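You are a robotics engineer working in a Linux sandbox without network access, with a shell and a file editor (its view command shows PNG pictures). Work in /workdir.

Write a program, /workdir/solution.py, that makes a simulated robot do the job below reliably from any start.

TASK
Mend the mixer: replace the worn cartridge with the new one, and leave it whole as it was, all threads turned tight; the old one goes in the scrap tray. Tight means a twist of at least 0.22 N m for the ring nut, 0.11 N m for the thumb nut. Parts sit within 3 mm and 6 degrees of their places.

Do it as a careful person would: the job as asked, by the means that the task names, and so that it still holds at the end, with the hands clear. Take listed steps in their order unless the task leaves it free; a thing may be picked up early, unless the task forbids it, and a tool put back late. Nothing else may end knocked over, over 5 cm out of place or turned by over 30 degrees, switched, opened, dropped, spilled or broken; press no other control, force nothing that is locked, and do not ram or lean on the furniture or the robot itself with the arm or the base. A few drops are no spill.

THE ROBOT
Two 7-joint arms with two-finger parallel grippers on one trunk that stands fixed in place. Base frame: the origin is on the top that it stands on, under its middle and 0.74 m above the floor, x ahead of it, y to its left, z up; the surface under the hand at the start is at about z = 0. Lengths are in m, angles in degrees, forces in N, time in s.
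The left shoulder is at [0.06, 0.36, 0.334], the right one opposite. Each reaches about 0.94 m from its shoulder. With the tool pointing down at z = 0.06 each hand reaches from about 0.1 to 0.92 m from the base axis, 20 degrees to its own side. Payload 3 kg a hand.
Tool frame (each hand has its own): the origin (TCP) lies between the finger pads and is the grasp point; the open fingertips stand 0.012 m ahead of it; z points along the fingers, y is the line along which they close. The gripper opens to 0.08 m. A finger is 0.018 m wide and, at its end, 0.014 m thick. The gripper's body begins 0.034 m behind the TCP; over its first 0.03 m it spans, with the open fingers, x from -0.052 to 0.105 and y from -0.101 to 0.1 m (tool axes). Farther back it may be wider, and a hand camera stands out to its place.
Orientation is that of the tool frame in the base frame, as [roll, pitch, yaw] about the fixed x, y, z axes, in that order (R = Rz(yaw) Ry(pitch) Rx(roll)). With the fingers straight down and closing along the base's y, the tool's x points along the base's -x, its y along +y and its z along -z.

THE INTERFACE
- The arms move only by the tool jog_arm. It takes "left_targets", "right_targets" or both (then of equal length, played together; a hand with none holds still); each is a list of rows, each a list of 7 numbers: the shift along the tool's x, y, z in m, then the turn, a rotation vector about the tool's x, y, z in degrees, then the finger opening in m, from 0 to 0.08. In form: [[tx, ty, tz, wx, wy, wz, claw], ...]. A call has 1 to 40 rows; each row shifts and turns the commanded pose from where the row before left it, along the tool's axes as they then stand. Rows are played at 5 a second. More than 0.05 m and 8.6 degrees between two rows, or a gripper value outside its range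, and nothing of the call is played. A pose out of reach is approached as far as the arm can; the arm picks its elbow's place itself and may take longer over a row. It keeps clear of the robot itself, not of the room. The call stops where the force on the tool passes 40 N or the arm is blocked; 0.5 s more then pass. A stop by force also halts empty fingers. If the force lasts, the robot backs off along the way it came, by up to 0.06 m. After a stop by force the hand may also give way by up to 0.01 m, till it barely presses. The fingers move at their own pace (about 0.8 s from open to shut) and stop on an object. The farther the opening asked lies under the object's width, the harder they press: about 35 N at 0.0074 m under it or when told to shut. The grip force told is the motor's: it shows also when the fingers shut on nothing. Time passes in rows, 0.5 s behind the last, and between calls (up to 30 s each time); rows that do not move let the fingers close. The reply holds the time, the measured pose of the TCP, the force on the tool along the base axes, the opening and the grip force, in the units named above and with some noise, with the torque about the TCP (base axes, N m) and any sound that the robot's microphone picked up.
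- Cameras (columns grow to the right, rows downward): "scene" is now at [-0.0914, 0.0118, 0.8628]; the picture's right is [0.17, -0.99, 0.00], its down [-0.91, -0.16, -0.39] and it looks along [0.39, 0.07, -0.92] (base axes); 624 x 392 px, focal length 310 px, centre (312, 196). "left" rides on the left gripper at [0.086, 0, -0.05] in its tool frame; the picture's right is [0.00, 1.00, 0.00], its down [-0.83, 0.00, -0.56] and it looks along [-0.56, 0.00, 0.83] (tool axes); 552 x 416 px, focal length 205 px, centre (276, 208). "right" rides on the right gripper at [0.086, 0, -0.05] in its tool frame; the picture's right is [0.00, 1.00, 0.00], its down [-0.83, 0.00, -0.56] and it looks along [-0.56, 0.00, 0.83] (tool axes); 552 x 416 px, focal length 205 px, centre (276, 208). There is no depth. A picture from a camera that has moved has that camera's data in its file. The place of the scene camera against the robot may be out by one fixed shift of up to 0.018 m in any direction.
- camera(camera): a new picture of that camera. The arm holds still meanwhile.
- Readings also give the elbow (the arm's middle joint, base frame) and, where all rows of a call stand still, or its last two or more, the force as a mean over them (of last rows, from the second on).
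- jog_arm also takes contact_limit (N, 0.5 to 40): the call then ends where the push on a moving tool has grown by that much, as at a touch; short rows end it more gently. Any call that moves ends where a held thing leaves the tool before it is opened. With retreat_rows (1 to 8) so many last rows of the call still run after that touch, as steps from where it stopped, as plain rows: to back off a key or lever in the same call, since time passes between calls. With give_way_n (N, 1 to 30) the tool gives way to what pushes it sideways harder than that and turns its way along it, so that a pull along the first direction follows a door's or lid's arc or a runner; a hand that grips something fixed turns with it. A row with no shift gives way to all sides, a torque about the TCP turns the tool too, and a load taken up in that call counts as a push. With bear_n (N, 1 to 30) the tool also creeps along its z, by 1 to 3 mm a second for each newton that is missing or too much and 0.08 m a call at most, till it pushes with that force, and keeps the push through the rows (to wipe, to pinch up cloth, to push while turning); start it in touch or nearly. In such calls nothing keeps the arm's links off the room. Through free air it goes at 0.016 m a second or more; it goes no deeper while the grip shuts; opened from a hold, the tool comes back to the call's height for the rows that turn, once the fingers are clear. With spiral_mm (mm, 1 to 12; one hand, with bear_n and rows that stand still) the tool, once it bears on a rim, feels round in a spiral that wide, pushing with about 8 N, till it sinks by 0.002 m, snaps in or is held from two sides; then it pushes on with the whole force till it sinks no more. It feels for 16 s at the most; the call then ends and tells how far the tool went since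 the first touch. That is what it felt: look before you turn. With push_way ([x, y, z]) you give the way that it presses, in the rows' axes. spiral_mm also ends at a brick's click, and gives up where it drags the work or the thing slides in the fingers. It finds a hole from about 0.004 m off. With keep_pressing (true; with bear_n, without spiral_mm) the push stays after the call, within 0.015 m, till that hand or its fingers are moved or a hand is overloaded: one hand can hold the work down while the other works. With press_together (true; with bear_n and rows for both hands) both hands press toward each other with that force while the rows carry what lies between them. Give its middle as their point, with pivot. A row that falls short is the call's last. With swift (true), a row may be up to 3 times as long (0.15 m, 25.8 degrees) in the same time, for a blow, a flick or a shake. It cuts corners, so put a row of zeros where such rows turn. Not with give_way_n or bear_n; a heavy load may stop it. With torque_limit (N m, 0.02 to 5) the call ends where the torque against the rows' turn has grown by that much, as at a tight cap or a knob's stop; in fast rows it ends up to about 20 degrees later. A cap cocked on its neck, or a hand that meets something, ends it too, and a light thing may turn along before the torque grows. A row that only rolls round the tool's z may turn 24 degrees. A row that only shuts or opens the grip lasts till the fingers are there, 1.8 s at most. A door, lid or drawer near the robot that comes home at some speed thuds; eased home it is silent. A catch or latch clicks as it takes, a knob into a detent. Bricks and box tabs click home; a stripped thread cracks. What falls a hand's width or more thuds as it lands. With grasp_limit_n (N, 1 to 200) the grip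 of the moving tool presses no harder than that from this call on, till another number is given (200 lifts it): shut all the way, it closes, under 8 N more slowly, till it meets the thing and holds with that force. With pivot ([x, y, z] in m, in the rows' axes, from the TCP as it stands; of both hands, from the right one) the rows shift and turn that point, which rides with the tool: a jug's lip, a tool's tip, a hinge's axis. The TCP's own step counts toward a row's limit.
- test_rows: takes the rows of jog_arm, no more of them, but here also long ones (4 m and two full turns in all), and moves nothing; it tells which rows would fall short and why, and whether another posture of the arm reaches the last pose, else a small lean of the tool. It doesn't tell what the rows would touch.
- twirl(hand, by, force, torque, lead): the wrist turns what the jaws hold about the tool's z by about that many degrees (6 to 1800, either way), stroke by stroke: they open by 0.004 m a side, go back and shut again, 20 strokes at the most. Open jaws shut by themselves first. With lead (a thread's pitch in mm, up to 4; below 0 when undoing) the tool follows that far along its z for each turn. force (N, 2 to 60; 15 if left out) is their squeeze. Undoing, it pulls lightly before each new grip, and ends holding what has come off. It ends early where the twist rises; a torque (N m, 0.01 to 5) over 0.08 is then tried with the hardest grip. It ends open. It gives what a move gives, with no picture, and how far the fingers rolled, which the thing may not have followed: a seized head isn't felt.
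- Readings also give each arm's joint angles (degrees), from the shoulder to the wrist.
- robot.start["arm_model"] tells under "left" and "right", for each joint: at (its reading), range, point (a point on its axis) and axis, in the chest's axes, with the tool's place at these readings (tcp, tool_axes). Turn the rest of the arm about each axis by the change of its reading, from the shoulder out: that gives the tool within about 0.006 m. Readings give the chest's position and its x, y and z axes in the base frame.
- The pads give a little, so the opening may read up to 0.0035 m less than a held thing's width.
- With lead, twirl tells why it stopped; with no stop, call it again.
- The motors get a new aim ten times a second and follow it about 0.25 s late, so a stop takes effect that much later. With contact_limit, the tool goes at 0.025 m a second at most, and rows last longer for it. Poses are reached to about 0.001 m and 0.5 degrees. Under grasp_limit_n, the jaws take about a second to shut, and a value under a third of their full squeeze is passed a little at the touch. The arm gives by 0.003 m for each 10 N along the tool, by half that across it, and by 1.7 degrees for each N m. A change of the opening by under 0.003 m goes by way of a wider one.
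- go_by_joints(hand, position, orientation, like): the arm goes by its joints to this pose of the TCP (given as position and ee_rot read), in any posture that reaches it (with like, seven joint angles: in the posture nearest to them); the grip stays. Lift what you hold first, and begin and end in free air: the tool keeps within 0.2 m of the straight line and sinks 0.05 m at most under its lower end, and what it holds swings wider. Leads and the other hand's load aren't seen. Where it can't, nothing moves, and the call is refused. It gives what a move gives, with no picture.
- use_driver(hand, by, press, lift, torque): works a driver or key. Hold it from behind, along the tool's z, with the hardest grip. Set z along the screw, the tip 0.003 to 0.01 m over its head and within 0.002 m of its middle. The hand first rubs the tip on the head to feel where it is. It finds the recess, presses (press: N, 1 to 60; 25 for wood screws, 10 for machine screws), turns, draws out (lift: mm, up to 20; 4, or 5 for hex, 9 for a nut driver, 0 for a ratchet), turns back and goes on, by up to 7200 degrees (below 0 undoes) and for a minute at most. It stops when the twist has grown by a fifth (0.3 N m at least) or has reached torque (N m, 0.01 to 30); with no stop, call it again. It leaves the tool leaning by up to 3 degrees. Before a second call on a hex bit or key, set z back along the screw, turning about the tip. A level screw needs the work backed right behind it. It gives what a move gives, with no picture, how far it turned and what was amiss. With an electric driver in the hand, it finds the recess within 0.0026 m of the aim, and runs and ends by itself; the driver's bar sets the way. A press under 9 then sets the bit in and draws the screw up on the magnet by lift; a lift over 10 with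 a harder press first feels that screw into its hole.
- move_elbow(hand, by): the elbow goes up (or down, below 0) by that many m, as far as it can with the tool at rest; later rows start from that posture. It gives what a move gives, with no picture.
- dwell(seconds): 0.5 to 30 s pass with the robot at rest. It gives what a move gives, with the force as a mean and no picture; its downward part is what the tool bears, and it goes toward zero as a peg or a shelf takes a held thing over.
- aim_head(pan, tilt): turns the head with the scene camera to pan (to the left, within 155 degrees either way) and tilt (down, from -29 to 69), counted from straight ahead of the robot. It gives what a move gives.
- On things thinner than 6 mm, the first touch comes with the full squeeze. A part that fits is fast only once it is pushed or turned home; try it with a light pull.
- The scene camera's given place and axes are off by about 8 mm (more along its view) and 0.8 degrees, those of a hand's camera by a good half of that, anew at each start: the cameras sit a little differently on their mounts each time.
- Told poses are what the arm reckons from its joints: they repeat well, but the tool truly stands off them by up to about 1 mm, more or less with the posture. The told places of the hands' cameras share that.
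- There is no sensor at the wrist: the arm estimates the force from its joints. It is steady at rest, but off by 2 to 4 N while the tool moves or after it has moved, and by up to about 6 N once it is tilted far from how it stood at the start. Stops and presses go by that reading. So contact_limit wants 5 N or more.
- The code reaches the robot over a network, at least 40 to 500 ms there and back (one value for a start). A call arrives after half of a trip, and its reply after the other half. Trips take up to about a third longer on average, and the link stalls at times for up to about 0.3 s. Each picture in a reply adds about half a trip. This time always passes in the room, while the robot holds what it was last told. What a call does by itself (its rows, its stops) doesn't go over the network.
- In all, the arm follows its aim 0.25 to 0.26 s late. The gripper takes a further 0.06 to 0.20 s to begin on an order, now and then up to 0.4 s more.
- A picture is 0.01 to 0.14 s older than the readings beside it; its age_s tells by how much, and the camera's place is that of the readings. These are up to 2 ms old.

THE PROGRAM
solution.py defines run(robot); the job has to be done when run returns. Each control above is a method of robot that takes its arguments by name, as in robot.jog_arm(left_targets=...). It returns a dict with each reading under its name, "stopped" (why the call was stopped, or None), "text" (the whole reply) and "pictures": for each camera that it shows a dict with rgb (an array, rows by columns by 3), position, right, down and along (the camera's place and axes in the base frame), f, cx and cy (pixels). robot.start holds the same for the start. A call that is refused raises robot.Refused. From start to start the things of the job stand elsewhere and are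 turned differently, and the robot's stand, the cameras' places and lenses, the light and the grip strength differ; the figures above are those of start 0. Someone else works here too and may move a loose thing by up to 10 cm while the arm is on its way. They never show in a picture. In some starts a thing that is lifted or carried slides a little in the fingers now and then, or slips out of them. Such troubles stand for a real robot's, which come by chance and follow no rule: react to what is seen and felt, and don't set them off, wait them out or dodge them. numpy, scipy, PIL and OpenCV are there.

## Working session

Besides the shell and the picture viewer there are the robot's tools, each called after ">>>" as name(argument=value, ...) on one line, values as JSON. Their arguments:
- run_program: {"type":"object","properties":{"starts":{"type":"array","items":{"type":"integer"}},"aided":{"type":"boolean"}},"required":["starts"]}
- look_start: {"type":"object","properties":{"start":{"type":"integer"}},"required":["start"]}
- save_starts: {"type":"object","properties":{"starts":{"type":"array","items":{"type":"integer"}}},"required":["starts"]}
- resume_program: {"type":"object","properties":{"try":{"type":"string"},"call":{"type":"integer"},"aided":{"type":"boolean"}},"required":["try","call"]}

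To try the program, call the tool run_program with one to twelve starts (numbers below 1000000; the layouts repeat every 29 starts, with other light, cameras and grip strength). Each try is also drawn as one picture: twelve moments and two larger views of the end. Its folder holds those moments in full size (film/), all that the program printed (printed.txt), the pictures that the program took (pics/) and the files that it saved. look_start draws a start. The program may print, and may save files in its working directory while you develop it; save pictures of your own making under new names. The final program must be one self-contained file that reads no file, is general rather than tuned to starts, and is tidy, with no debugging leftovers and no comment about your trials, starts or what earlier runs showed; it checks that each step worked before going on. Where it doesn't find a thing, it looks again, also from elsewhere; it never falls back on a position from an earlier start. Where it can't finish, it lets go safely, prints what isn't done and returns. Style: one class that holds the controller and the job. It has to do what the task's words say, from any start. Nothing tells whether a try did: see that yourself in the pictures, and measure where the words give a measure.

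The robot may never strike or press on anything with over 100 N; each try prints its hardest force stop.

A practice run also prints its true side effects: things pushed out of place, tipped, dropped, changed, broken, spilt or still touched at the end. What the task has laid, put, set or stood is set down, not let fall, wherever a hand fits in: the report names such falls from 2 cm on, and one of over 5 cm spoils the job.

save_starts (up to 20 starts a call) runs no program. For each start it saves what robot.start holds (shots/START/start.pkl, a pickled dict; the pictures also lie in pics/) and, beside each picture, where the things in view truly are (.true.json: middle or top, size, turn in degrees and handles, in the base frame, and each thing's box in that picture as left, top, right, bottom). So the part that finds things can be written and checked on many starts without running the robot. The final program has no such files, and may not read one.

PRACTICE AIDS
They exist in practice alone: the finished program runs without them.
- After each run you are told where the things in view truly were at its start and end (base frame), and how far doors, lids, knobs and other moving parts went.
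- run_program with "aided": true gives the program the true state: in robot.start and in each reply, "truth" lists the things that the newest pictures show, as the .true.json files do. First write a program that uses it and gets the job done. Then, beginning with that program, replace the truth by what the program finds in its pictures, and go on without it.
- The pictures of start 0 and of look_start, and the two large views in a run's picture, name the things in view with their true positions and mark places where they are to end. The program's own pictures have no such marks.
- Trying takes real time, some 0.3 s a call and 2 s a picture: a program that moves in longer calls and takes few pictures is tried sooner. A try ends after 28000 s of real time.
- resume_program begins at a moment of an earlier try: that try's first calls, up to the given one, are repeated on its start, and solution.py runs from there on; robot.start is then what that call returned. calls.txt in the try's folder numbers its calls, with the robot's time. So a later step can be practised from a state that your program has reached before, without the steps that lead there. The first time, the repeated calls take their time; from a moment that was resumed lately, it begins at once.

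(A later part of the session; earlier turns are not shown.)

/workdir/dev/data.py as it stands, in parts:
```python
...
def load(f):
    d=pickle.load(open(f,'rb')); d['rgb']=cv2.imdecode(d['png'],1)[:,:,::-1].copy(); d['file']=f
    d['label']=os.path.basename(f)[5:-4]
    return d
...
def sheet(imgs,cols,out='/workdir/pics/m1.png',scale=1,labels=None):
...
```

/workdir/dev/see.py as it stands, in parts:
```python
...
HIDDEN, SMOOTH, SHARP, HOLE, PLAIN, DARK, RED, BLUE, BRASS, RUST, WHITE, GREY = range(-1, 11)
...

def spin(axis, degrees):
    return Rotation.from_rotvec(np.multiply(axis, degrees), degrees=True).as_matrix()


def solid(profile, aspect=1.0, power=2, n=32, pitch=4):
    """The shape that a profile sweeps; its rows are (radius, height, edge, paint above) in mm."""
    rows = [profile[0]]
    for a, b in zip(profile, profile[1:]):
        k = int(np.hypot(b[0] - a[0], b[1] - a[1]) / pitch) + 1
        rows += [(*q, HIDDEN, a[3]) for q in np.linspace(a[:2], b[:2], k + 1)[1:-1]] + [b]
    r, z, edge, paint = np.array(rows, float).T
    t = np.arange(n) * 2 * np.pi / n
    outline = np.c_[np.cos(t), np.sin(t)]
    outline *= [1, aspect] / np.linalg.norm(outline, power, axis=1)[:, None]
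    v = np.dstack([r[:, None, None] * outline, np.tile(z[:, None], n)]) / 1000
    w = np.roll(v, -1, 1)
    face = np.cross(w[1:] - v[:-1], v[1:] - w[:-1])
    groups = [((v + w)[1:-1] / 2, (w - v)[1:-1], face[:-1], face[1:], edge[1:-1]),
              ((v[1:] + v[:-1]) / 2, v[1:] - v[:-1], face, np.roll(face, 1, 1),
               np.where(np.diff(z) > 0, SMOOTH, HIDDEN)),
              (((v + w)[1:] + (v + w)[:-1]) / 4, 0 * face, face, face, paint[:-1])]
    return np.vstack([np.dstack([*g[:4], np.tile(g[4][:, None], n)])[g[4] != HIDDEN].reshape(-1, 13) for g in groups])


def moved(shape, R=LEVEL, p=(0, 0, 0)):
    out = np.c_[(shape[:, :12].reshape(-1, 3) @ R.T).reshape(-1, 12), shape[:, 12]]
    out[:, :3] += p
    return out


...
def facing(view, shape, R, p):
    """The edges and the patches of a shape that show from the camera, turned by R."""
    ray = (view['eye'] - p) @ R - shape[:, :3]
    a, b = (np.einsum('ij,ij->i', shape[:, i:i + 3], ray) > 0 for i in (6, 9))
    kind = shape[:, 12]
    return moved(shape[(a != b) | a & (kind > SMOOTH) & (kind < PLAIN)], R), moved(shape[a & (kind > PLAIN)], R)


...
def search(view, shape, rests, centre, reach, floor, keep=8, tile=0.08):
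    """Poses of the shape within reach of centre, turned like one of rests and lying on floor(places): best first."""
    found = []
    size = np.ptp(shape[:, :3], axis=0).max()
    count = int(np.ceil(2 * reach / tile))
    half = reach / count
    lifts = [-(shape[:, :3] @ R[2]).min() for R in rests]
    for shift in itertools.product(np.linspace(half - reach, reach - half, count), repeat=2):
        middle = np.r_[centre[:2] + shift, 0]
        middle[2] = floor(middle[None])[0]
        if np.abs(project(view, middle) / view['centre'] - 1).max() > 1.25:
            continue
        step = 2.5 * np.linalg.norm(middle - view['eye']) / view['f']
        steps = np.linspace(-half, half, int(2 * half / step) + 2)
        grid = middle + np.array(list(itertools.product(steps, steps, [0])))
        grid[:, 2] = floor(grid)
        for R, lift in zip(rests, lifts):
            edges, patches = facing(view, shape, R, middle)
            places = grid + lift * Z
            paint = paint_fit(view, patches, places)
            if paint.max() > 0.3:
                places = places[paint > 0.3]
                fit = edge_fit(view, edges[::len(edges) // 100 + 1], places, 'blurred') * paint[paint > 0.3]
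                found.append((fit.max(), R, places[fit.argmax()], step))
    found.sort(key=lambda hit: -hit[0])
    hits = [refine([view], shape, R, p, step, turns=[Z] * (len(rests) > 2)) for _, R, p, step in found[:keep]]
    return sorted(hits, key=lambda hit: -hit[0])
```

```bash
cd /workdir; cat dev/v1.py
```

```text
import numpy as np, cv2, pickle
from scipy.spatial.transform import Rotation
np.set_printoptions(precision=4, suppress=True, linewidth=200)

SHOULDER = np.array([0.06, -0.36])
PARTS = {
    'thumb nut': dict(seat=0.165, height=0.017, width=0.025, grip=0.0145, mouth=0.173),
    'mixer handle': dict(seat=0.143, height=0.022, width=0.043, grip=0.0145, mouth=0.173),
    'dome cover': dict(seat=0.105, height=0.036, width=0.048, grip=0.0355, mouth=0.173),
    'ring nut': dict(seat=0.1075, height=0.0245, width=0.041, grip=0.028, mouth=0.173),
    'worn cartridge': dict(seat=0.094, height=0.079, width=0.008, grip=0.056, mouth=0.117),
    'new cartridge': dict(seat=0.094, height=0.079, width=0.008, grip=0.056, mouth=0.117),
}
import builtins
_log = open('log.txt', 'w')
def print(*a): builtins.print(*a, file=_log, flush=True)
def say(*a): builtins.print(*a); print(*a)
class Trouble(Exception): pass
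def upright(yaw):
    return Rotation.from_euler('xyz', [180, 0, 180 + yaw], degrees=True).as_matrix()
def heading(deg):
    return np.array([np.cos(np.radians(deg)), np.sin(np.radians(deg))])
def posts(a, b, radius, top):
    n = int(np.linalg.norm(np.subtract(b, a)) / max(radius, 0.015)) + 2
    return np.c_[np.linspace(a, b, n), np.full(n, radius), np.full(n, top)]

class Job:
    def __init__(self, robot):
        self.robot = robot; self.now = robot.start
        self.resync(); self.claw = 0.08; self.held = None; self.n = 0
        self.shapes = {'robot': np.array([[0, 0, 0.06, 0.14], [-0.04, 0, 0.035, 0.9], [0.06, 0.36, 0.1, 0.9], [0.06, -0.36, 0.1, 0.3]])}
        self.where = {}; self.seen = {}
    def pose(self):
        return np.array(self.now['right_position']), Rotation.from_euler('xyz', self.now['right_ee_rot'], degrees=True).as_matrix()
    def resync(self):
        self.aim, self.frame = self.pose()
    def natural(self, xy):
        d = np.asarray(xy[:2]) - SHOULDER
        return np.degrees(np.arctan2(d[1], d[0]))
    def yaw(self):
        y = np.degrees(np.arctan2(-self.frame[1, 0], -self.frame[0, 0]))
        return y + 360 * round((self.natural(self.aim) - self.now['right_joint angles'][6] - y) / 360)
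    def log(self, tag, j=False):
        l = self.now; h = 'right'
        tr = ''
        for t in l.get('truth') or []:
            if t['name'] == self.held: tr = f"TRUE rel={np.round((np.array(t['centre'])-self.pose()[0])*1000,1)} tilt={t['tilt']} yaw={t['yaw']}"
        print(f"[{tag}] t={l['time_s']} p={l[h+'_position']} e={np.round((self.pose()[0]-self.aim)*1000,1)} F={l[h+'_force']} gap={l[h+'_finger_gap']} gf={l[h+'_gripper_force']} {tr} {l[h+'_joint angles'] if j else ''} {l.get('heard') or ''} {(l['stopped'] or '').replace('stopped in row','row').replace(' (right hand)','').replace('the force on the tool changed by as much as was asked','TOUCH').split(';')[0][:150]}")
    def play(self, rows, **kw):
        for i in range(0, len(rows), 40):
            part = [[float(v) for v in r] for r in rows[i:i + 40]]
            self.now = self.robot.jog_arm(right_targets=part, **kw)
            self.claw = part[-1][6]; self.watch(len(part), kw)
            for r in part:
                self.aim = self.aim + self.frame @ r[:3]
                self.frame = self.frame @ Rotation.from_rotvec(r[3:6], degrees=True).as_matrix()
            why = self.now['stopped']
            if why and 'contact_limit' in kw and 'row\'s line' in why:
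                self.aim[2] = self.pose()[0][2]
                return why
            if why or 'bear_n' in kw:
                self.resync()
                if why: self.log('STOP', True); print(why)
                return why
    def watch(self, n, kw):
        cur = None
        for t in self.now.get('truth') or []:
            if t['name'] == self.held:
                p, R = self.pose()
                cur = (self.held, 1000 * R.T @ (np.array(t['centre']) - p), t['yaw'] - np.degrees(np.arctan2(R[1, 0], R[0, 0])), t['tilt'])
        old = getattr(self, 'rel', None); self.rel = cur
        if cur and old and cur[0] == old[0]:
            dy = (cur[2] - old[2] + 180) % 360 - 180
            if np.abs(cur[1] - old[1]).max() > 1.7 or abs(dy) > 3.5 or abs(cur[3] - old[3]) > 2:
                say('SLIDE', self.held, self.now['time_s'], n, list(kw), np.round(cur[1] - old[1], 1), round(dy), cur[3], self.now['right_position'], self.now['right_finger_gap'])
    def rows(self, way, step=0.03, claw=None):
        p0, R0, out = self.aim, self.frame, []
        for p, R in way:
            turn = Rotation.from_matrix(R0.T @ R).as_rotvec(degrees=True)
            n = int(max(np.linalg.norm(p - p0) / step, np.linalg.norm(turn) / 8)) + 1
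            for i in range(n):
                Ri = R0 @ Rotation.from_rotvec(turn * i / n, degrees=True).as_matrix()
                out.append([*Ri.T @ (p - p0) / n, *turn / n, self.claw if claw is None else claw])
            p0, R0 = p, R
        return out
    def line(self, p, R=None, step=0.03, claw=None, **kw):
        return self.play(self.rows([(np.array(p, float), self.frame if R is None else R)], step, claw), **kw)
    def vert(self, z, step=0.03, **kw):
        return self.line([*self.aim[:2], z], step=step, **kw)
    def jaws(self, claw):
        self.play([[0, 0, 0, 0, 0, 0, claw]])
    def hand(self, xy, yaw, claw):
        half = claw / 2
        own = [[0, y, 0.036, 0.034] for y in (-0.07, -0.035, 0, 0.035, 0.07)]
        own += [[0.086, 0, 0.028, 0.028], [0.05, 0, 0.025, 0.034], [-0.028, 0, 0.028, 0.04], [0, 0, 0.06, 0.1]]
        own += [[0, s * (half + 0.007), 0.012, -0.012] for s in (-1, 1)] + [[0, s * (half + 0.016), 0.016, 0.008] for s in (-1, 1)]
        if self.held:
            part = PARTS[self.held]
            own.append([0, 0, max(part['width'], 0.025) / 2, -part['grip']])
            if self.held == 'mixer handle':
                own += [[x, 0, 0.017, -part['grip']] for x in (0.03, 0.05, 0.073)]
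        own = np.array(own)
        own[:, :2] = xy + own[:, :2] @ upright(yaw)[:2, :2].T
        return np.vstack([own, [*(xy - 0.088 * heading(self.natural(xy))), 0.065, 0.14]])
    def gaps(self, xy, yaw, claw, skip=()):
        own = self.hand(np.asarray(xy), yaw, claw)
        room = np.vstack([v for k, v in self.shapes.items() if k not in skip and k != self.held])
        gap = np.linalg.norm(own[:, None, :2] - room[None, :, :2], axis=2) - own[:, None, 2] - room[None, :, 2]
        return gap, room[None, :, 3] - own[:, None, 3]
    def clearance(self, p, yaw, claw, skip=()):
        gap, floor = self.gaps(p[:2], yaw, claw, skip)
        return np.maximum(gap, 2 * (p[2] - floor)).min()
    def travel(self, p, yaw, claw=None):
        p = np.array(p, float); claw = self.claw if claw is None else claw
        y0 = self.yaw()
        n = int(max(np.linalg.norm(p[:2] - self.aim[:2]) / 0.028, abs(yaw - y0) / 7.9)) + 2
        xys, yaws = np.linspace(self.aim[:2], p[:2], n), np.linspace(y0, yaw, n)
        need = []
        for xy, y in zip(xys, yaws):
            gap, floor = self.gaps(xy, y, max(claw, self.now['right_finger_gap']), ['robot'])
            need.append(max(floor[gap < 0.025].max(initial=0) + 0.014, 0.035 + (PARTS[self.held]['grip'] if self.held else 0.012)))
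        need = np.maximum(need[:-1], need[1:])
        level = np.minimum(np.maximum.accumulate(np.r_[self.aim[2], need])[1:], np.maximum.accumulate(np.r_[p[2], need[::-1]])[1:][::-1])
        way, z = [], self.aim[2]
        for i, h in enumerate(level):
            if abs(h - z) > 1e-4: way.append((np.r_[xys[i], h], upright(yaws[i])))
            way.append((np.r_[xys[i + 1], h], upright(yaws[i + 1]))); z = h
        way.append((p, upright(yaw)))
        why = self.play(self.rows(way, claw=claw))
        if why: raise Trouble(why)
        if np.linalg.norm(self.pose()[0] - p) > 0.003:
            self.log('SHORT', True); self.resync(); self.line(p, upright(yaw))
        if np.linalg.norm(self.pose()[0] - p) > 0.004: self.log('SHORT2', True); raise Trouble('short')
    def trim(self):
        p, R = self.pose(); want, frame = self.aim, self.frame
        if np.linalg.norm(p - want) > 0.0006 or np.degrees(Rotation.from_matrix(R.T @ frame).magnitude()) > 0.4:
            self.aim = (want + 3 * p) / 4; self.frame = R
            self.line(want, frame)
    def shot(self, name, cam='right'):
        r = self.robot.camera(camera=cam); self.now = {**self.now, 'heard': None, 'stopped': None, **r}
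        if self.n == 0: print(list(r))
        p = self.now['pictures'][cam]; self.n += 1
        d = {k: v for k, v in p.items() if k != 'rgb'}
        d.update(png=cv2.imencode('.png', p['rgb'][:, :, ::-1])[1], truth=self.now.get('truth'), held=self.held, read={k: v for k, v in self.now.items() if k not in ('pictures', 'text', 'truth')})
        pickle.dump(d, open(f"v{self.n:03d}_{name.replace(' ', '')}.pkl", 'wb'))
        for t in self.now.get('truth') or []: self.note(t)
        return p
    def note(self, t):
        name = t['name']; c = np.array(t.get('centre', t.get('top'))); a = t['yaw']
        if name == 'scrap tray' or name == self.held: return
        if name == 'mixer handle':
            c = c + np.r_[0.033 * heading(a + 90), 0]
        old = self.seen.get(name)
        if old is not None and np.linalg.norm(old - c) > 0.004 and (name in self.where): say('MOVED', name, old, c, t['yaw'], t.get('tilt'), 'at', self.now['time_s'])
        self.seen[name] = c
        if name == 'leaflet':
            u, v = heading(a), heading(a + 90)
            self.shapes[name] = np.vstack([posts(c[:2] + s * v - 0.205 * u, c[:2] + s * v + 0.205 * u, 0.008, 0.268 * (1 - abs(s) / 0.105)) for s in np.arange(-0.09, 0.091, 0.015)])
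        elif name == 'scrap':
            u, v = heading(a), heading(a + 90)
            self.shapes[name] = np.vstack([posts(c[:2] + s * u - 0.06 * v, c[:2] + s * u + 0.06 * v, 0.018, 0.029) for s in np.linspace(-0.05, 0.05, 5)])
        elif c[2] < 0.06:
            self.place(name, c[:2], a + 90)
        else: return
        self.where[name] = (c[:2], a + 90, t.get('tilt', 0))
    def place(self, name, xy, yaw):
        part = PARTS[name]
        s = posts(xy, xy, max(part['width'], 0.025) / 2, part['height'] + 0.004)
        if name == 'mixer handle': s = np.vstack([s, posts(xy, xy - 0.073 * heading(yaw), 0.017, 0.027)])
        self.shapes[name] = s
    def mixer_shape(self, top, lever):
        m = self.axis
        s = [posts(m, m, 0.025, top), posts(m, m - [0.115, 0], 0.018, 0.1)] + [posts(m + [x, -0.055], m + [x, 0.055], 0.02, 0.016) for x in (-0.035, 0, 0.035)]
        if lever: s.append(posts(m, m - [0.075, 0], 0.017, 0.17))
        self.shapes['mixer'] = np.vstack(s)
    def opening(self, name): return max(PARTS[name]['width'], 0.014) + 0.02
    def best_yaw(self, p, claw, skip, yaws=None):
        nat = self.natural(p)
        yaws = [y for y in (np.arange(-120, 300, 10) if yaws is None else yaws) if -95 < y - nat < 185]
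        score = [min(self.clearance(p, y, claw, skip), 0.03) - 2e-5 * abs(y) for y in yaws]
        return yaws[int(np.argmax(score))], max(score)
    def park_spot(self, name):
        best = None
        self.shapes['later'] = np.array([[*self.where['scrap'][0], 0.05, 0.085]])
        for x in np.arange(0.16, 0.58, 0.02):
            for y in np.arange(-0.32, 0.33, 0.02):
                xy = np.array([x, y])
                if not 0.38 < np.linalg.norm(xy - SHOULDER) < 0.72: continue
                c = self.clearance(np.r_[xy, min(PARTS[name]['grip'], 0.02)], 0, self.opening(name))
                s = min(c, 0.04) - 0.04 * np.linalg.norm(xy - self.axis) - 0.03 * max(0, y - self.axis[1])
                if best is None or s > best[0]: best = (s, xy, c)
        del self.shapes['later']
        print('park', name, best)
        return best[1]
    def grab(self, name):
        self.jaws(0.0); self.held = name; self.log('grab ' + name)
        if abs(self.now['right_finger_gap'] - PARTS[name]['width'] + 0.001) > 0.0025: raise Trouble('grip')
    def twirl(self, **kw):
        left = kw.pop('by')
        while True:
            self.now = self.robot.twirl(hand='right', by=left, **kw); self.resync(); self.rel = None
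            self.claw = 0.0 if self.now['right_gripper_force'] > 3 else min(0.08, self.now['right_finger_gap'])
            self.log(f"twirl {self.now.get('fingers rolled')} {self.now.get('strokes')}", True)
            left -= self.now['fingers rolled']
            if self.now['stopped'] or abs(left) < 20: return self.now['stopped'] or ''
    def set_down(self, name, xy, floor=0.0, yaw=0, lean=0):
        g = PARTS[name]['grip'] + floor
        R = upright(yaw)
        if lean:
            a = heading(self.natural(xy) + 90)
            R = Rotation.from_rotvec(np.r_[a, 0] * lean, degrees=True).as_matrix() @ R
            self.travel([*(xy + 0.05 * heading(self.natural(xy))), g + 0.045], yaw)
            self.line([*xy, g + 0.045], R)
        else:
            self.travel([*xy, g + 0.045], yaw)
        self.shot('down_' + name); self.log('over spot', True)
        self.vert(g + 0.012)
        self.vert(g - 0.01, 0.002, contact_limit=5); self.log('put')
        self.jaws(self.opening(name)); self.held = None; self.where.pop(name, None)
        self.vert(g + 0.045)
        if lean: self.line([*(xy + 0.05 * heading(self.natural(xy))), g + 0.06], upright(yaw))
        self.shot('left_' + name); print('   parked', self.where.get(name), xy)
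    def take_off(self, name):
        part = PARTS[name]
        self.travel([*self.axis, 0.205], 0, self.opening(name)); self.trim(); self.shot('on_' + name)
        z = max(part['seat'] + part['grip'], 0.1402)
        self.vert(z + 0.008); self.trim(); self.vert(z, 0.003, contact_limit=8)
        self.grab(name); self.shot('grip_' + name)
        if name == 'thumb nut':
            self.twirl(by=-1700, force=30, lead=-1.0)
        if name == 'ring nut':
            self.twirl(by=-840, force=30, lead=-1.5)
            self.line([*self.axis, 0.1402], upright(self.yaw()), 0.002, contact_limit=8)
            self.twirl(by=-700, force=30, lead=-1.5)
        self.jaws(0.0)
        self.vert(self.aim[2] + 0.008, 0.002); self.log('pull')
        if self.vert(part['mouth'] + part['grip'] + 0.016, 0.01): raise Trouble('lift')
        self.shot('off_' + name); self.log('lifted')
        self.mixer_shape(0.118 if 'cart' in name else 0.174, name == 'thumb nut')
    def pick(self, name):
        part = PARTS[name]; claw = self.opening(name)
        for k in range(4):
            xy, a, tilt = self.where[name]
            if tilt > 10: raise Trouble('tipped ' + name)
            yaw, c = self.best_yaw(np.r_[xy, part['grip']], claw, [name], [a, a - 360, a + 360] if name == 'mixer handle' else None)
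            print('pick', name, xy, yaw, c)
            if k == 0:
                self.travel([*xy, 0.2], yaw, claw); self.shot('far_' + name)
                if np.linalg.norm(self.where[name][0] - xy) > 0.003: continue
            self.travel([*xy, part['height'] + 0.035], yaw, claw); self.trim(); self.shot('near_' + name)
            if np.linalg.norm(self.where[name][0] - xy) < 0.003: break
        self.vert(part['grip'], 0.005, contact_limit=8)
        self.grab(name); self.shot('grip2_' + name); self.shapes.pop(name); self.where.pop(name)
        if self.vert(part['grip'] + 0.04): raise Trouble('lift')
        self.shot('up_' + name); self.log('lifted')
    def fit(self, name):
        part = PARTS[name]
        self.travel([*self.axis, part['mouth'] + part['grip'] + 0.012], 0); self.trim(); self.shot('over_' + name); self.log('over', True)
        home = part['seat'] + part['grip'] + {'thumb nut': 0.003, 'ring nut': 0.0045}.get(name, 0)
        for k in range(3):
            self.vert(home - 0.003, 0.003, contact_limit=7); self.log('in %.1f' % (1000 * (self.pose()[0][2] - home)))
            if self.pose()[0][2] < home + 0.003: break
            self.play([[0, 0, 0, 0, 0, 0, 0]] * 5, bear_n=10, spiral_mm=3); self.log('spiral')
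        self.shot('in_' + name)
        if name in ('dome cover', 'mixer handle', 'new cartridge'):
            self.vert(self.aim[2] - 0.004, 0.002); self.log('press'); self.vert(self.aim[2] + 0.004)
        if name == 'ring nut':
            self.jaws(0.05); self.vert(0.1448)
            self.twirl(by=1300, force=25, torque=0.35, lead=1.5)
        if name == 'thumb nut':
            self.twirl(by=1300, force=20, torque=0.18, lead=1.0)
        if 'nut' in name:
            self.jaws(0.0); y = self.yaw()
            self.play([[0, 0, 0, 0, 0, 1.5, 0]] * 15, torque_limit=0.4 if name == 'ring nut' else 0.2); print('proof', y - self.yaw())
        self.jaws(self.opening(name)); self.held = None
        self.mixer_shape(0.183 if name == 'thumb nut' else 0.174, name in ('thumb nut', 'mixer handle'))
        self.vert(0.205 if name != 'thumb nut' else 0.215); self.shot('done_' + name)
    def run(self):
        for t in self.now['truth']: self.note(t)
        self.axis = self.seen['thumb nut'][:2]; self.mixer_shape(0.183, True)
        self.now = self.robot.go_by_joints(hand='left', position=[0.36, 0.56, 0.52], orientation=[180, 0, 180], like=[0, -30, -35, 125, -20, 85, -25])
        print(self.now['left_joint angles'], self.now['left_elbow'])
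        self.line([0.30, -0.10, 0.36], upright(0)); self.shot('over1')
        self.line([0.30, 0.10, 0.36], upright(0)); self.shot('over2')
        self.line([0.22, 0.05, 0.36], upright(90)); self.line([0.22, 0.05, 0.36], upright(180)); self.shot('over3')
        for yaw, z in ((180, 0.27), (180, 0.21), (90, 0.21), (0, 0.21), (0, 0.27)):
            self.travel([*self.axis, z], yaw); self.shot(f'cal{yaw}')
        for name in ('thumb nut', 'mixer handle', 'dome cover', 'ring nut'):
            self.take_off(name); self.set_down(name, self.park_spot(name))
            if name == 'thumb nut':
                for yaw, z in ((0, 0.25), (90, 0.2), (180, 0.2)):
                    self.travel([*self.axis, z], yaw); self.shot(f'calb{yaw}')
        self.take_off('worn cartridge')
        xy = self.where['scrap'][0]; d = np.linalg.norm(xy - SHOULDER)
        xy = xy + np.clip(0.32 - d, 0, 0.03) * heading(self.natural(xy)); d = np.linalg.norm(xy - SHOULDER)
        self.set_down('worn cartridge', xy, 0.004, 0, max(0, (0.315 - d) / 0.21 * 57))
        for name in ('new cartridge', 'ring nut', 'dome cover', 'mixer handle', 'thumb nut'):
            self.pick(name); self.fit(name)
        self.vert(0.33); self.shot('end')
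def run(robot):
    j = Job(robot)
    try: j.run()
    except Trouble as e:
        say('TROUBLE', e, j.held, j.now['time_s'], j.now['right_position']); held = j.held; j.now = robot.dwell(seconds=2); j.resync(); j.held = None; j.jaws(0.07)
        j.vert(max(j.aim[2], 0.25)); j.shot('trouble'); say([t for t in j.now['truth'] if t['name'] == held]); j.shot('trouble_scene', 'scene')
```

```bash
cd /workdir; cat dev/data.py dev/t_mix.py dev/t_cal.py dev/t_part.py dev/ov.py
```

```text
import pickle, glob, cv2, numpy as np, os
np.set_printoptions(precision=4, suppress=True, linewidth=200)
def load(f):
    d=pickle.load(open(f,'rb')); d['rgb']=cv2.imdecode(d['png'],1)[:,:,::-1].copy(); d['file']=f
    d['label']=os.path.basename(f)[5:-4]
    return d
def tr(d,name):
    for t in d['truth'] or []:
        if t['name']==name: return t
def files(pat,run='02[23]_*'): return sorted(glob.glob(f'/workdir/runs/{run}/v*_{pat}.pkl'))
def sheet(imgs,cols,out='/workdir/pics/m1.png',scale=1,labels=None):
    h=max(i.shape[0] for i in imgs); w=max(i.shape[1] for i in imgs)
    rows=(len(imgs)+cols-1)//cols; S=np.zeros((rows*h,cols*w,3),np.uint8)
    for k,i in enumerate(imgs):
        if i.ndim==2: i=np.dstack([i]*3)
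        S[k//cols*h:k//cols*h+i.shape[0],k%cols*w:k%cols*w+i.shape[1]]=i
    if scale!=1: S=cv2.resize(S,None,fx=scale,fy=scale,interpolation=cv2.INTER_CUBIC if scale>1 else cv2.INTER_AREA)
    if labels:
        for k,l in enumerate(labels): cv2.putText(S,str(l),(int(k%cols*w*scale)+2,int(k//cols*h*scale)+11),0,0.4,(255,255,0),1)
    cv2.imwrite(out,S[:,:,::-1])
def proj(d,P):
    q=np.asarray(P,float)-d['position']; z=q@d['along']
    return np.stack([d['cx']+d['f']*(q@d['right'])/z,d['cy']+d['f']*(q@d['down'])/z],-1)
def crop(d,P,w,h=None):
    h=h or w; u,v=proj(d,P)
    return cv2.getRectSubPix(d['rgb'],(w,h),(float(round(u)),float(round(v))))[::-1,::-1].copy()
import sys,time; sys.path.insert(0,'/workdir/dev')
from data import load,tr,files,sheet,glob,os,pickle
from see import *
np.set_printoptions(precision=3,suppress=True,linewidth=200)
HEAD=np.vstack([moved(SHAPES[HANDLE],p=0.143*Z),moved(SHAPES[NUT],p=0.165*Z)])
WHOLE=np.vstack([HEAD,SHAPES[PLATE],SHAPES[SPOUT]]); WHOLE=WHOLE[WHOLE[:,12]!=GREY]
def yawof(R): return np.degrees(np.arctan2(R[1,0],R[0,0]))
def runs(): return [r for r in sorted(glob.glob('/workdir/runs/02[2348]_*'))]
def truth(r,name):
    for f in sorted(glob.glob(r+'/v00*.pkl')):
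        t=tr(pickle.load(open(f,'rb')),name)
        if t: return t
if __name__=='__main__':
  for r in runs():
    ax=np.array(truth(r,'thumb nut')['centre'][:2]); out=[]; t0=time.time()
    for k in ('over1','over2','over3'):
        v=analyse(load(glob.glob(f'{r}/v*_{k}.pkl')[0]))
        hits=search(v,SHAPES[NUT],[LEVEL],np.array([0.35,0.0]),0.4,lambda p:np.full(len(p),0.165),keep=5)
        res=[h for s,R,p in hits for h in search(v,WHOLE,[spin(Z,a) for a in range(0,360,8)],p,0.004,lambda p:np.zeros(len(p)),keep=2)]
        res.sort(key=lambda h:-h[0])
        ok=[h for h in res if np.linalg.norm(h[2][:2]-ax)<0.025]; bad=[h for h in res if np.linalg.norm(h[2][:2]-ax)>0.025]
        out.append('%s good %s bad %.2f'%(k,'%.2f %s %.1f'%(ok[0][0],((ok[0][2][:2]-ax)*1000).round(0),yawof(ok[0][1])) if ok else '-',bad[0][0] if bad else 0))
    print(r[-11:],' | '.join(out),'%.1fs'%(time.time()-t0))
from t_mix import *
HEADC=HEAD[HEAD[:,12]<PLAIN]
MARKS=((HEADC,np.array([[0,0.015,0.17],[0,-0.015,0.17],[-0.03,0,0.165],[0.01,0,0.175]]),1.0),(SHAPES[PLATE],np.array([[x,y,0.012] for x in(-.04,.04) for y in(-.05,.05)]),0.7))
def calibrate(views,R,p,verbose=False):
    x=np.r_[np.zeros(7),p[:2],np.radians(yawof(R))]
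    for span in (0.02,0.005,0.002,0.002):
        marks=[]; R=spin(Z,np.degrees(x[9])); p=np.r_[x[7:9],0]; log=[]
        for raw in views:
            view=remounted(raw,x[:7])
            for shape,pts,w in MARKS:
                s,T,q=refine([view],shape,R,p,span,turns=[Z],sweep=1.5)
                log.append('%.2f'%s)
                if s>0.2: marks.append((raw,pts,project(view,pts@T.T+q),w))
        def res(x,prior=True):
            R=spin(Z,np.degrees(x[9])); p=np.r_[x[7:9],0]
            o=[w*(project(remounted(raw,x[:7]),pts@R.T+p)-uv).ravel() for raw,pts,uv,w in marks]
            return np.concatenate(o+[x[:7]/[0.01,0.01,0.01,0.02,0.02,0.02,0.02]]*prior)
        x=least_squares(res,x,loss='cauchy',f_scale=0.7,x_scale=0.01).x
        if verbose: print(' '.join(log),np.median(np.abs(res(x,False))).round(2))
    return x,np.median(np.abs(res(x,False))),len(marks)
if __name__=='__main__':
  cal={}
  for r in runs():
    ax=np.array(truth(r,'thumb nut')['centre'][:2]); t0=time.time()
    views=[analyse(load(f)) for f in sorted(glob.glob(r+'/v00[1-8]*.pkl'))]
    v=views[1]
    hits=search(v,SHAPES[NUT],[LEVEL],np.array([0.35,0.0]),0.4,lambda p:np.full(len(p),0.165),keep=5)
    s,R,p=max([h for s,R,p in hits for h in search(v,WHOLE,[spin(Z,a) for a in range(0,360,8)],p,0.004,lambda p:np.zeros(len(p)),keep=2)],key=lambda h:h[0])
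    x,e,n=calibrate(views,R,p,len(cal)<2); cal[r]=x
    print(r[-11:],'t',(x[:3]*1000).round(1),'r',np.degrees(x[3:6]).round(2),'f %.3f'%x[6],'ax',((x[7:9]-ax)*1000).round(2),'yaw %.1f'%np.degrees(x[9]),'res %.2f'%e,n,'%.1fs'%(time.time()-t0))
  pickle.dump(cal,open('/workdir/dev/cal.pkl','wb'))
from t_cal import *; from ov import overlay
cal=pickle.load(open('/workdir/dev/cal.pkl','rb'))
TN={NUT:'thumb nut',HANDLE:'mixer handle',DOME:'dome cover',RING:'ring nut',WORN:'worn cartridge',NEW:'new cartridge'}
def rests(name):
    ups=[LEVEL,spin(X,180)]
    if name==HANDLE: return [spin(Z,a)@R for R in ups+[spin(X,90),spin(X,-90)] for a in range(0,360,10)]
    return ups[:1 if name in(WORN,NEW) else 2]+[spin(Z,a)@spin(Y,90) for a in range(0,360,12 if name in(WORN,NEW) else 20)]
def centre(name,R,p):
    P=SHAPES[name][:,:3]; return p+R@((P.min(0)+P.max(0))/2)

def box(x,y,z): return np.array(list(itertools.product(x,y,z)))
def known(d,x,name):
    Rm=spin(Z,np.degrees(x[9])); pm=np.r_[x[7:9],0]; P=lambda n,R,p: SHAPES[n][:,:3]@R.T+p
    so=[P(BODY,Rm,pm),P(SPOUT,Rm,pm)]; ou=[P(PLATE,Rm,pm)]
    for n,k in TN.items():
        t=tr(d,k)
        if t and n!=name:
            c=np.array(t['centre']); so.append(c+np.array([[np.cos(a)*t['size'][0]/2,np.sin(a)*t['size'][1]/2,z*t['size'][2]/2] for a in np.arange(0,6.3,.4) for z in(-1,1)])@spin(Z,t['yaw']).T)
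    t=tr(d,'leaflet') or truth(os.path.dirname(d['file']),'leaflet')
    L=P(LEAFLET,spin(Z,t['yaw']+90),np.r_[t['centre'][:2],0]); so.append(np.vstack([L,L*[1,1,0]]))
    t=tr(d,'scrap')
    if t: ou.append(P(TRAY,spin(Z,t['yaw']),np.r_[t['top'][:2],0]))
    p=np.array(d['read']['right_position']); R=Rotation.from_euler('xyz',d['read']['right_ee_rot'],degrees=True).as_matrix(); g=d['read']['right_finger_gap']/2
    for s in(-1,1): so.append(np.vstack([box([-.01,.01],[s*g,s*(g+.015)],[.012,-.01]),box([-.011,.011],[s*(g+.01),s*(g+.035)],[-.04])])@R.T+p)
    return so,ou
if __name__=='__main__':
  rng=np.random.default_rng(0); ims=[]; lab=[]; T=0;N=0; rec=[]
  for r in [r for r in cal if '028' in r]:
    x=cal[r]; Rm=spin(Z,np.degrees(x[9]))
    def floor(p):
        q=np.abs((p[:,:2]-x[7:9])@Rm[:2,:2]); return 0.012*((q[:,0]<0.055)&(q[:,1]<0.07))
    near={}
    for f in sorted(glob.glob(r+'/v*_lost*.pkl')):
        d=load(f); v=remounted(analyse(d),x[:7])
        for name in TN:
            t=tr(d,TN[name])
            if t is None or TN[name].replace(' ','') not in d['label']: continue
            c=np.array(t['centre']); uv=project(v,c)
            if (np.abs(uv/v['centre']-1)>0.95).any() or np.linalg.norm(c-v['eye'])>0.42: continue
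            v=masked(v,*known(d,x,name)); isnear='near' in d['label']
            t0=time.time(); hits=search(v,SHAPES[name],rests(name),c+rng.uniform(-.1,.1,3)*(.1 if isnear else 1),0.03 if isnear else 0.16,floor,keep=12); T+=time.time()-t0; N+=1
            kind=d['label'].split('_')[0]
            if isnear:
                near.setdefault(name,[]).append((v,hits))
                if len(near[name])<2: continue
                vs=[q[0] for q in near[name]]
                hits=sorted([refine(vs,SHAPES[name],R,p,0.004,(X,Y,Z),(X,Y,Z),6) for q in near[name] for s,R,p in q[1][:4]],key=lambda h:-h[0])
                print('   joint',r[-8:],name,t['tilt'],'%.2f'%hits[0][0],((centre(name,*hits[0][1:])-c)*1000).round(1),np.degrees(np.arccos(hits[0][1][2,2])).round(1))
            def good(h): return np.linalg.norm(centre(name,*h[1:])-c)<0.008 and abs(np.degrees(np.arccos(np.clip(h[1][2,2],-1,1)))-t['tilt'])<30
            g=[h for h in hits if good(h)]; b=[h for h in hits if not good(h) and (isnear or np.linalg.norm(centre(name,*h[1:])-c)>0.025)]
            if not isnear: g=[h for h in hits if np.linalg.norm(centre(name,*h[1:])-c)<0.025]
            sg=g[0][0] if g else 0; sb=b[0][0] if b else 0
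            db=np.linalg.norm(centre(name,*b[0][1:])-c) if b else 0
            rec.append((name,kind,sg,sb,db))
            if sg<sb+0.07:
                print(r[-8:],d['label'],'tilt',t['tilt'],'dist %.2f'%np.linalg.norm(c-v['eye']),'good %.2f bad %.2f at %.3f'%(sg,sb,db))
                if b: ims.append(overlay(d['rgb'],v,SHAPES[name],*b[0][1:],100,2)); lab.append(f"{r[-2:]} {d['label'][4:14]} {t['tilt']}")
  print('time',T/N)
  for name in TN:
    for k in ('lost','lostb','lostfar','lostnear'):
        a=np.array([q[2:] for q in rec if q[:2]==(name,k)])
        if len(a): print(name,k,'good',a[:,0].round(2),'bad',a[:,1].round(2))
  sheet(ims,8,labels=lab)
from see import *
def overlay(rgb, view, shape, R, p, w=130, k=3, h=None):
    h = h or w
    E, Pa = facing(view, shape, R, p)
    uv = project(view, p + E[:, :3])
    c = np.clip(((uv.min(0) + uv.max(0)) / 2).round(), 0, [551, 415])
    im = cv2.resize(cv2.getRectSubPix(rgb, (w + 1, h + 1), tuple(map(float, c))), None, fx=k, fy=k, interpolation=cv2.INTER_CUBIC)
    im = np.clip(im * (110 / np.median(rgb)), 0, 255).astype(np.uint8)
    for u in (uv - c + [w / 2 + 0.5, h / 2 + 0.5]) * k - 0.5:
        if np.abs(u).max() < 5000: cv2.circle(im, tuple(int(round(x)) for x in u), 1 if k > 2 else 0, (0, 255, 0), -1)
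    return im[::-1, ::-1].copy()
```

View /workdir/start0/pics/000_scene.png

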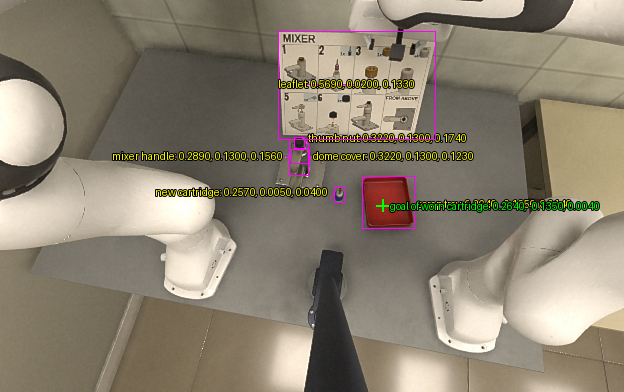

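```bash
cd /workdir; ls runs | head -100 | tr '\n' ' '; echo; ls runs/022_* -d; ls runs/$(ls runs | grep 022_ | head -1) | tr '\n' ' '; python - <<'E'
import sys; sys.path.insert(0,'dev')
from data import *
r=sorted(glob.glob('runs/022_*'))[0]
fs=sorted(glob.glob(r+'/v00[1-8]*.pkl'))+sorted(glob.glob(r+'/v*_far_*.pkl'))[:2]+sorted(glob.glob(r+'/v*_near_*.pkl'))[:2]
sheet([load(f)['rgb'][::-1,::-1] for f in fs],4,scale=0.7,labels=[os.path.basename(f) for f in fs])
E
```

```text
002_start1 004_start0 005_start0 006_start0 007_start0 008_start0 009_start0 010_start0 011_start0 012_start0 013_start0 014_start0 015_start0 016_start0 017_start0 018_start0 019_start0 020_start1 020_start8 021_start1 021_start8 022_start1 022_start25 022_start3 022_start8 023_start10 023_start11 023_start12 023_start13 023_start2 023_start20 023_start28 023_start4 023_start5 023_start6 023_start7 023_start9 024_start14 024_start15 024_start16 024_start17 024_start18 024_start19 024_start21 024_start22 024_start23 024_start24 024_start26 024_start27 025_start14 025_start15 025_start16 025_start17 025_start19 025_start21 025_start22 025_start23 025_start25 025_start26 025_start3 025_start5 026_start13 027_start13 028_start0 028_start10 028_start12 028_start2 028_start4 028_start6 028_start7 028_start9 
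runs/022_start1
runs/022_start25
runs/022_start3
runs/022_start8
calls.txt film film.png pics printed.txt solution.py v001_over1.pkl v002_over2.pkl v003_over3.pkl v004_cal180.pkl v005_cal180.pkl v006_cal90.pkl v007_cal0.pkl v008_cal0.pkl v009_on_thumbnut.pkl v010_grip_thumbnut.pkl v011_off_thumbnut.pkl v012_down_thumbnut.pkl v013_left_thumbnut.pkl v014_calb0.pkl v015_calb90.pkl v016_calb180.pkl v017_on_mixerhandle.pkl v018_grip_mixerhandle.pkl v019_off_mixerhandle.pkl v020_down_mixerhandle.pkl v021_left_mixerhandle.pkl v022_on_domecover.pkl v023_grip_domecover.pkl v024_off_domecover.pkl v025_down_domecover.pkl v026_left_domecover.pkl v027_on_ringnut.pkl v028_grip_ringnut.pkl v029_off_ringnut.pkl v030_down_ringnut.pkl v031_left_ringnut.pkl v032_on_worncartridge.pkl v033_grip_worncartridge.pkl v034_off_worncartridge.pkl v035_down_worncartridge.pkl v036_left_worncartridge.pkl v037_far_newcartridge.pkl v038_near_newcartridge.pkl v039_grip2_newcartridge.pkl v040_up_newcartridge.pkl v041_over_newcartridge.pkl v042_in_newcartridge.pkl v043_done_newcartridge.pkl v044_trouble.pkl v045_trouble_scene.pkl 
```

View /workdir/pics/m1.png

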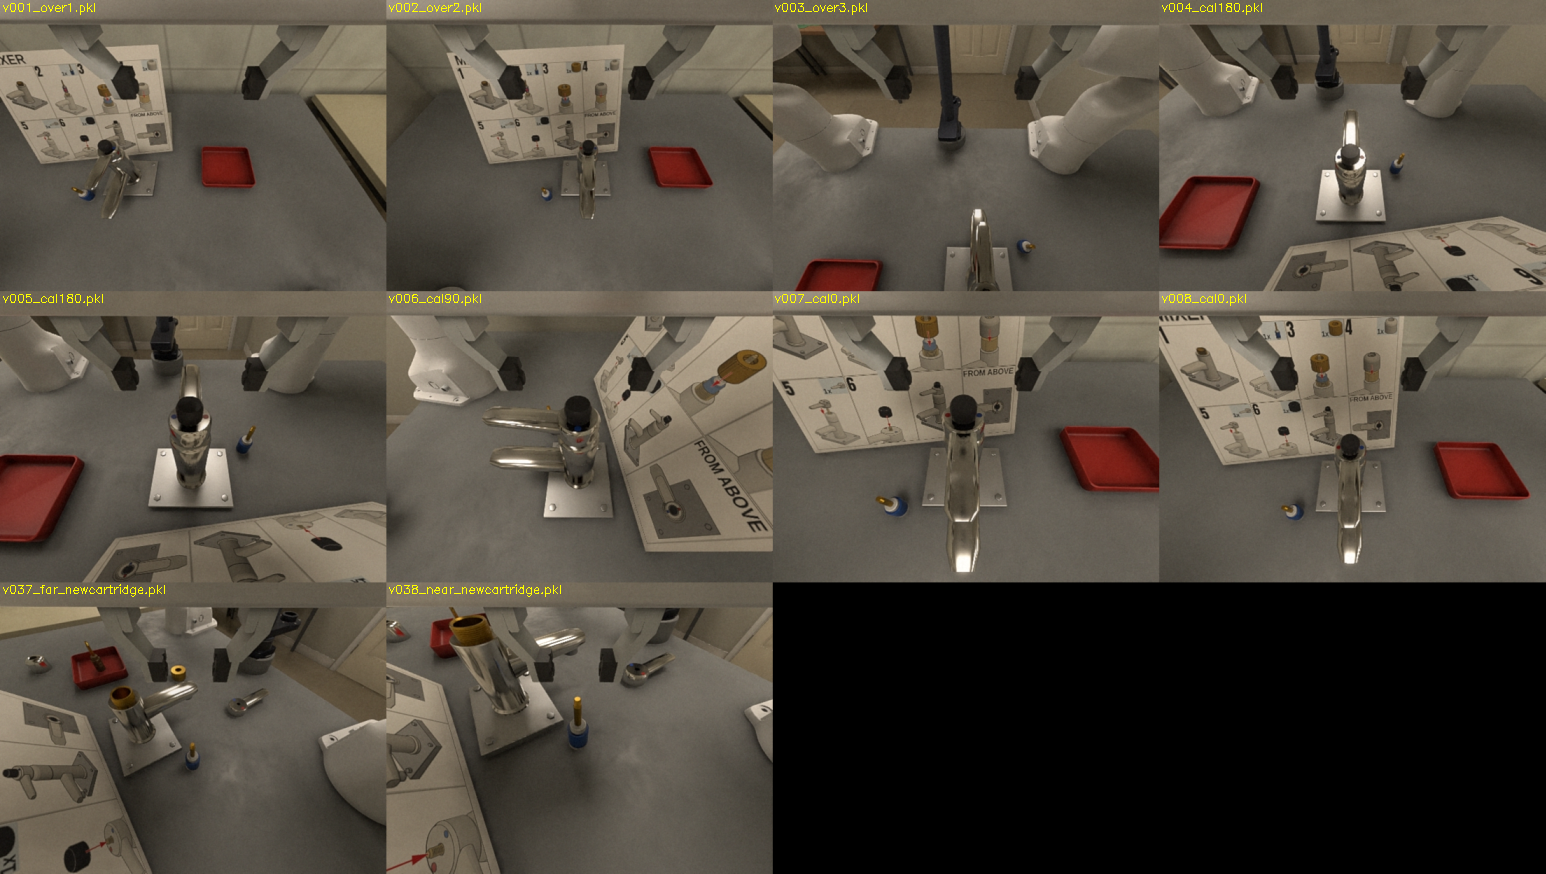

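```bash
cd /workdir/dev; python - <<'E'
s=open('see.py').read()
s=s.replace("""    face = np.cross(w[1:] - v[:-1], v[1:] - w[:-1])
""","""    face = unit(np.cross(w[1:] - v[:-1], v[1:] - w[:-1]))
""")
s=s.replace("""def spin(axis, degrees):""","""def unit(vectors):
    return vectors / (np.linalg.norm(vectors, axis=-1, keepdims=True) + 1e-12)


def spin(axis, degrees):""")
s=s.replace("""    ray = (view['eye'] - p) @ R - shape[:, :3]
    a, b = (np.einsum('ij,ij->i', shape[:, i:i + 3], ray) > 0 for i in (6, 9))
    kind = shape[:, 12]
    return moved(shape[(a != b) | a & (kind > SMOOTH) & (kind < PLAIN)], R), moved(shape[a & (kind > PLAIN)], R)
""","""    ray = unit((view['eye'] - p) @ R - shape[:, :3])
    a, b = (np.einsum('ij,ij->i', shape[:, i:i + 3], ray) for i in (6, 9))
    kind = shape[:, 12]
    edges = np.where(kind == HOLE, a > 0.25, (a * b < 0) | (a > 0) & (kind == SHARP))
    return moved(shape[edges], R), moved(shape[(a > 0) & (kind > PLAIN)], R)
""")
s=s.replace("""    size = np.ptp(shape[:, :3], axis=0).max()
""","")
s=s.replace("""    lifts = [-(shape[:, :3] @ R[2]).min() for R in rests]
""","""    offsets = [-np.r_[R[:2] @ shape[:, :3].mean(0), (shape[:, :3] @ R[2]).min()] for R in rests]
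""")
s=s.replace("""        for R, lift in zip(rests, lifts):
            edges, patches = facing(view, shape, R, middle)
            places = grid + lift * Z
""","""        for R, offset in zip(rests, offsets):
            edges, patches = facing(view, shape, R, middle + offset)
            places = grid + offset
""")
open('see.py','w').write(s)
E
time python t_part.py
```

```text
   joint 8_start0 thumb nut 0 0.81 [ 0.1  0.1 -1.2] 1.3
8_start0 lost_mixerhandle tilt 178 dist 0.31 good 0.29 bad 0.32 at 0.137
8_start0 lostb_mixerhandle tilt 178 dist 0.37 good 0.25 bad 0.30 at 0.132
   joint 8_start0 dome cover 0 0.54 [-0.5 -0.7 -0.7] 1.0
   joint _start10 thumb nut 90 0.68 [ 1.5 -0.4 -1.3] 91.4
_start10 lost_mixerhandle tilt 90 dist 0.35 good 0.30 bad 0.29 at 0.293
_start10 lost_domecover tilt 90 dist 0.31 good 0.34 bad 0.41 at 0.215
_start10 lostfar_domecover tilt 90 dist 0.22 good 0.30 bad 0.26 at 0.132
   joint _start10 ring nut 180 0.46 [ 0.9  0.1 -0.1] 179.2
   joint _start10 worn cartridge 90 0.46 [ 0.8  0.2 -0.8] 90.3
   joint _start12 dome cover 180 0.50 [-1.5 -0.7 -0. ] 179.5
   joint _start12 worn cartridge 0 0.48 [-1.2 -1.  -1. ] 0.0
   joint 8_start2 thumb nut 0 0.81 [-0.5 -0.2 -1.1] 1.5
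   joint 8_start2 handle 178 0.45 [-0.6  0.3 -0.9] 179.3
   joint 8_start2 ring nut 0 0.57 [-1.2 -0.3 -0.4] 1.4
   joint 8_start2 worn cartridge 90 0.48 [-1.3 -0.2 -0.4] 90.1
8_start4 lost_mixerhandle tilt 0 dist 0.30 good 0.36 bad 0.38 at 0.026
   joint 8_start4 handle 0 0.52 [0.2 0.1 0.1] 0.9
8_start4 lost_domecover tilt 90 dist 0.38 good 0.43 bad 0.42 at 0.162
8_start4 lostfar_domecover tilt 90 dist 0.22 good 0.31 bad 0.34 at 0.143
   joint 8_start6 thumb nut 0 0.75 [-0.7  0.  -1.1] 1.8
8_start6 lost_domecover tilt 180 dist 0.30 good 0.40 bad 0.37 at 0.170
   joint 8_start6 ring nut 0 0.52 [-0.9 -0.3  0. ] 1.3
   joint 8_start6 worn cartridge 0 0.44 [-0.3 -0.1 -0.9] 0.0
   joint 8_start7 handle 0 0.53 [-0.6 -0.5 -0.1] 1.1
8_start7 lost_domecover tilt 180 dist 0.36 good 0.38 bad 0.34 at 0.159
   joint 8_start7 ring nut 0 0.51 [ 0.2 -0.7  0.4] 1.2
time 0.870737618739062
thumb nut lost good [0.82 0.75 0.56 0.82 0.6  0.79 0.59 0.82] bad [0.   0.   0.37 0.   0.   0.   0.   0.  ]
thumb nut lostfar good [0.8  0.76 0.8  0.8  0.56 0.8 ] bad [0. 0. 0. 0. 0. 0.]
thumb nut lostnear good [0.81 0.68 0.81 0.75] bad [0.6  0.   0.48 0.51]
handle lost good [0.29 0.3  0.36 0.53 0.52] bad [0.32 0.29 0.38 0.25 0.3 ]
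handle lostb good [0.25 0.54] bad [0.3 0. ]
handle lostfar good [0.5  0.51 0.54] bad [0.2  0.   0.34]
handle lostnear good [0.45 0.52 0.53] bad [0.29 0.36 0.38]
dome cover lost good [0.49 0.34 0.39 0.43 0.4  0.38] bad [0.32 0.41 0.3  0.42 0.37 0.34]
dome cover lostb good [0.47 0.4  0.54] bad [0.25 0.29 0.  ]
dome cover lostfar good [0.48 0.3  0.52 0.31] bad [0.35 0.26 0.   0.34]
dome cover lostnear good [0.54 0.5 ] bad [0.34 0.36]
ring nut lost good [0.35 0.4  0.23 0.48 0.5  0.44] bad [0. 0. 0. 0. 0. 0.]
ring nut lostb good [0.25] bad [0.]
ring nut lostfar good [0.32 0.52 0.49 0.45] bad [0. 0. 0. 0.]
ring nut lostnear good [0.46 0.57 0.52 0.51] bad [0.35 0.26 0.24 0.25]
worn cartridge lost good [0.36 0.38 0.42 0.39 0.35 0.36] bad [0.08 0.14 0.09 0.15 0.07 0.19]
worn cartridge lostb good [0.29] bad [0.07]
worn cartridge lostfar good [0.4  0.41 0.44 0.43 0.42 0.4 ] bad [0.08 0.18 0.09 0.17 0.08 0.18]
worn cartridge lostnear good [0.46 0.48 0.48 0.44] bad [0.08 0.13 0.16 0.12]
real	2m4.887s
user	2m4.715s
sys	0m1.087s
```

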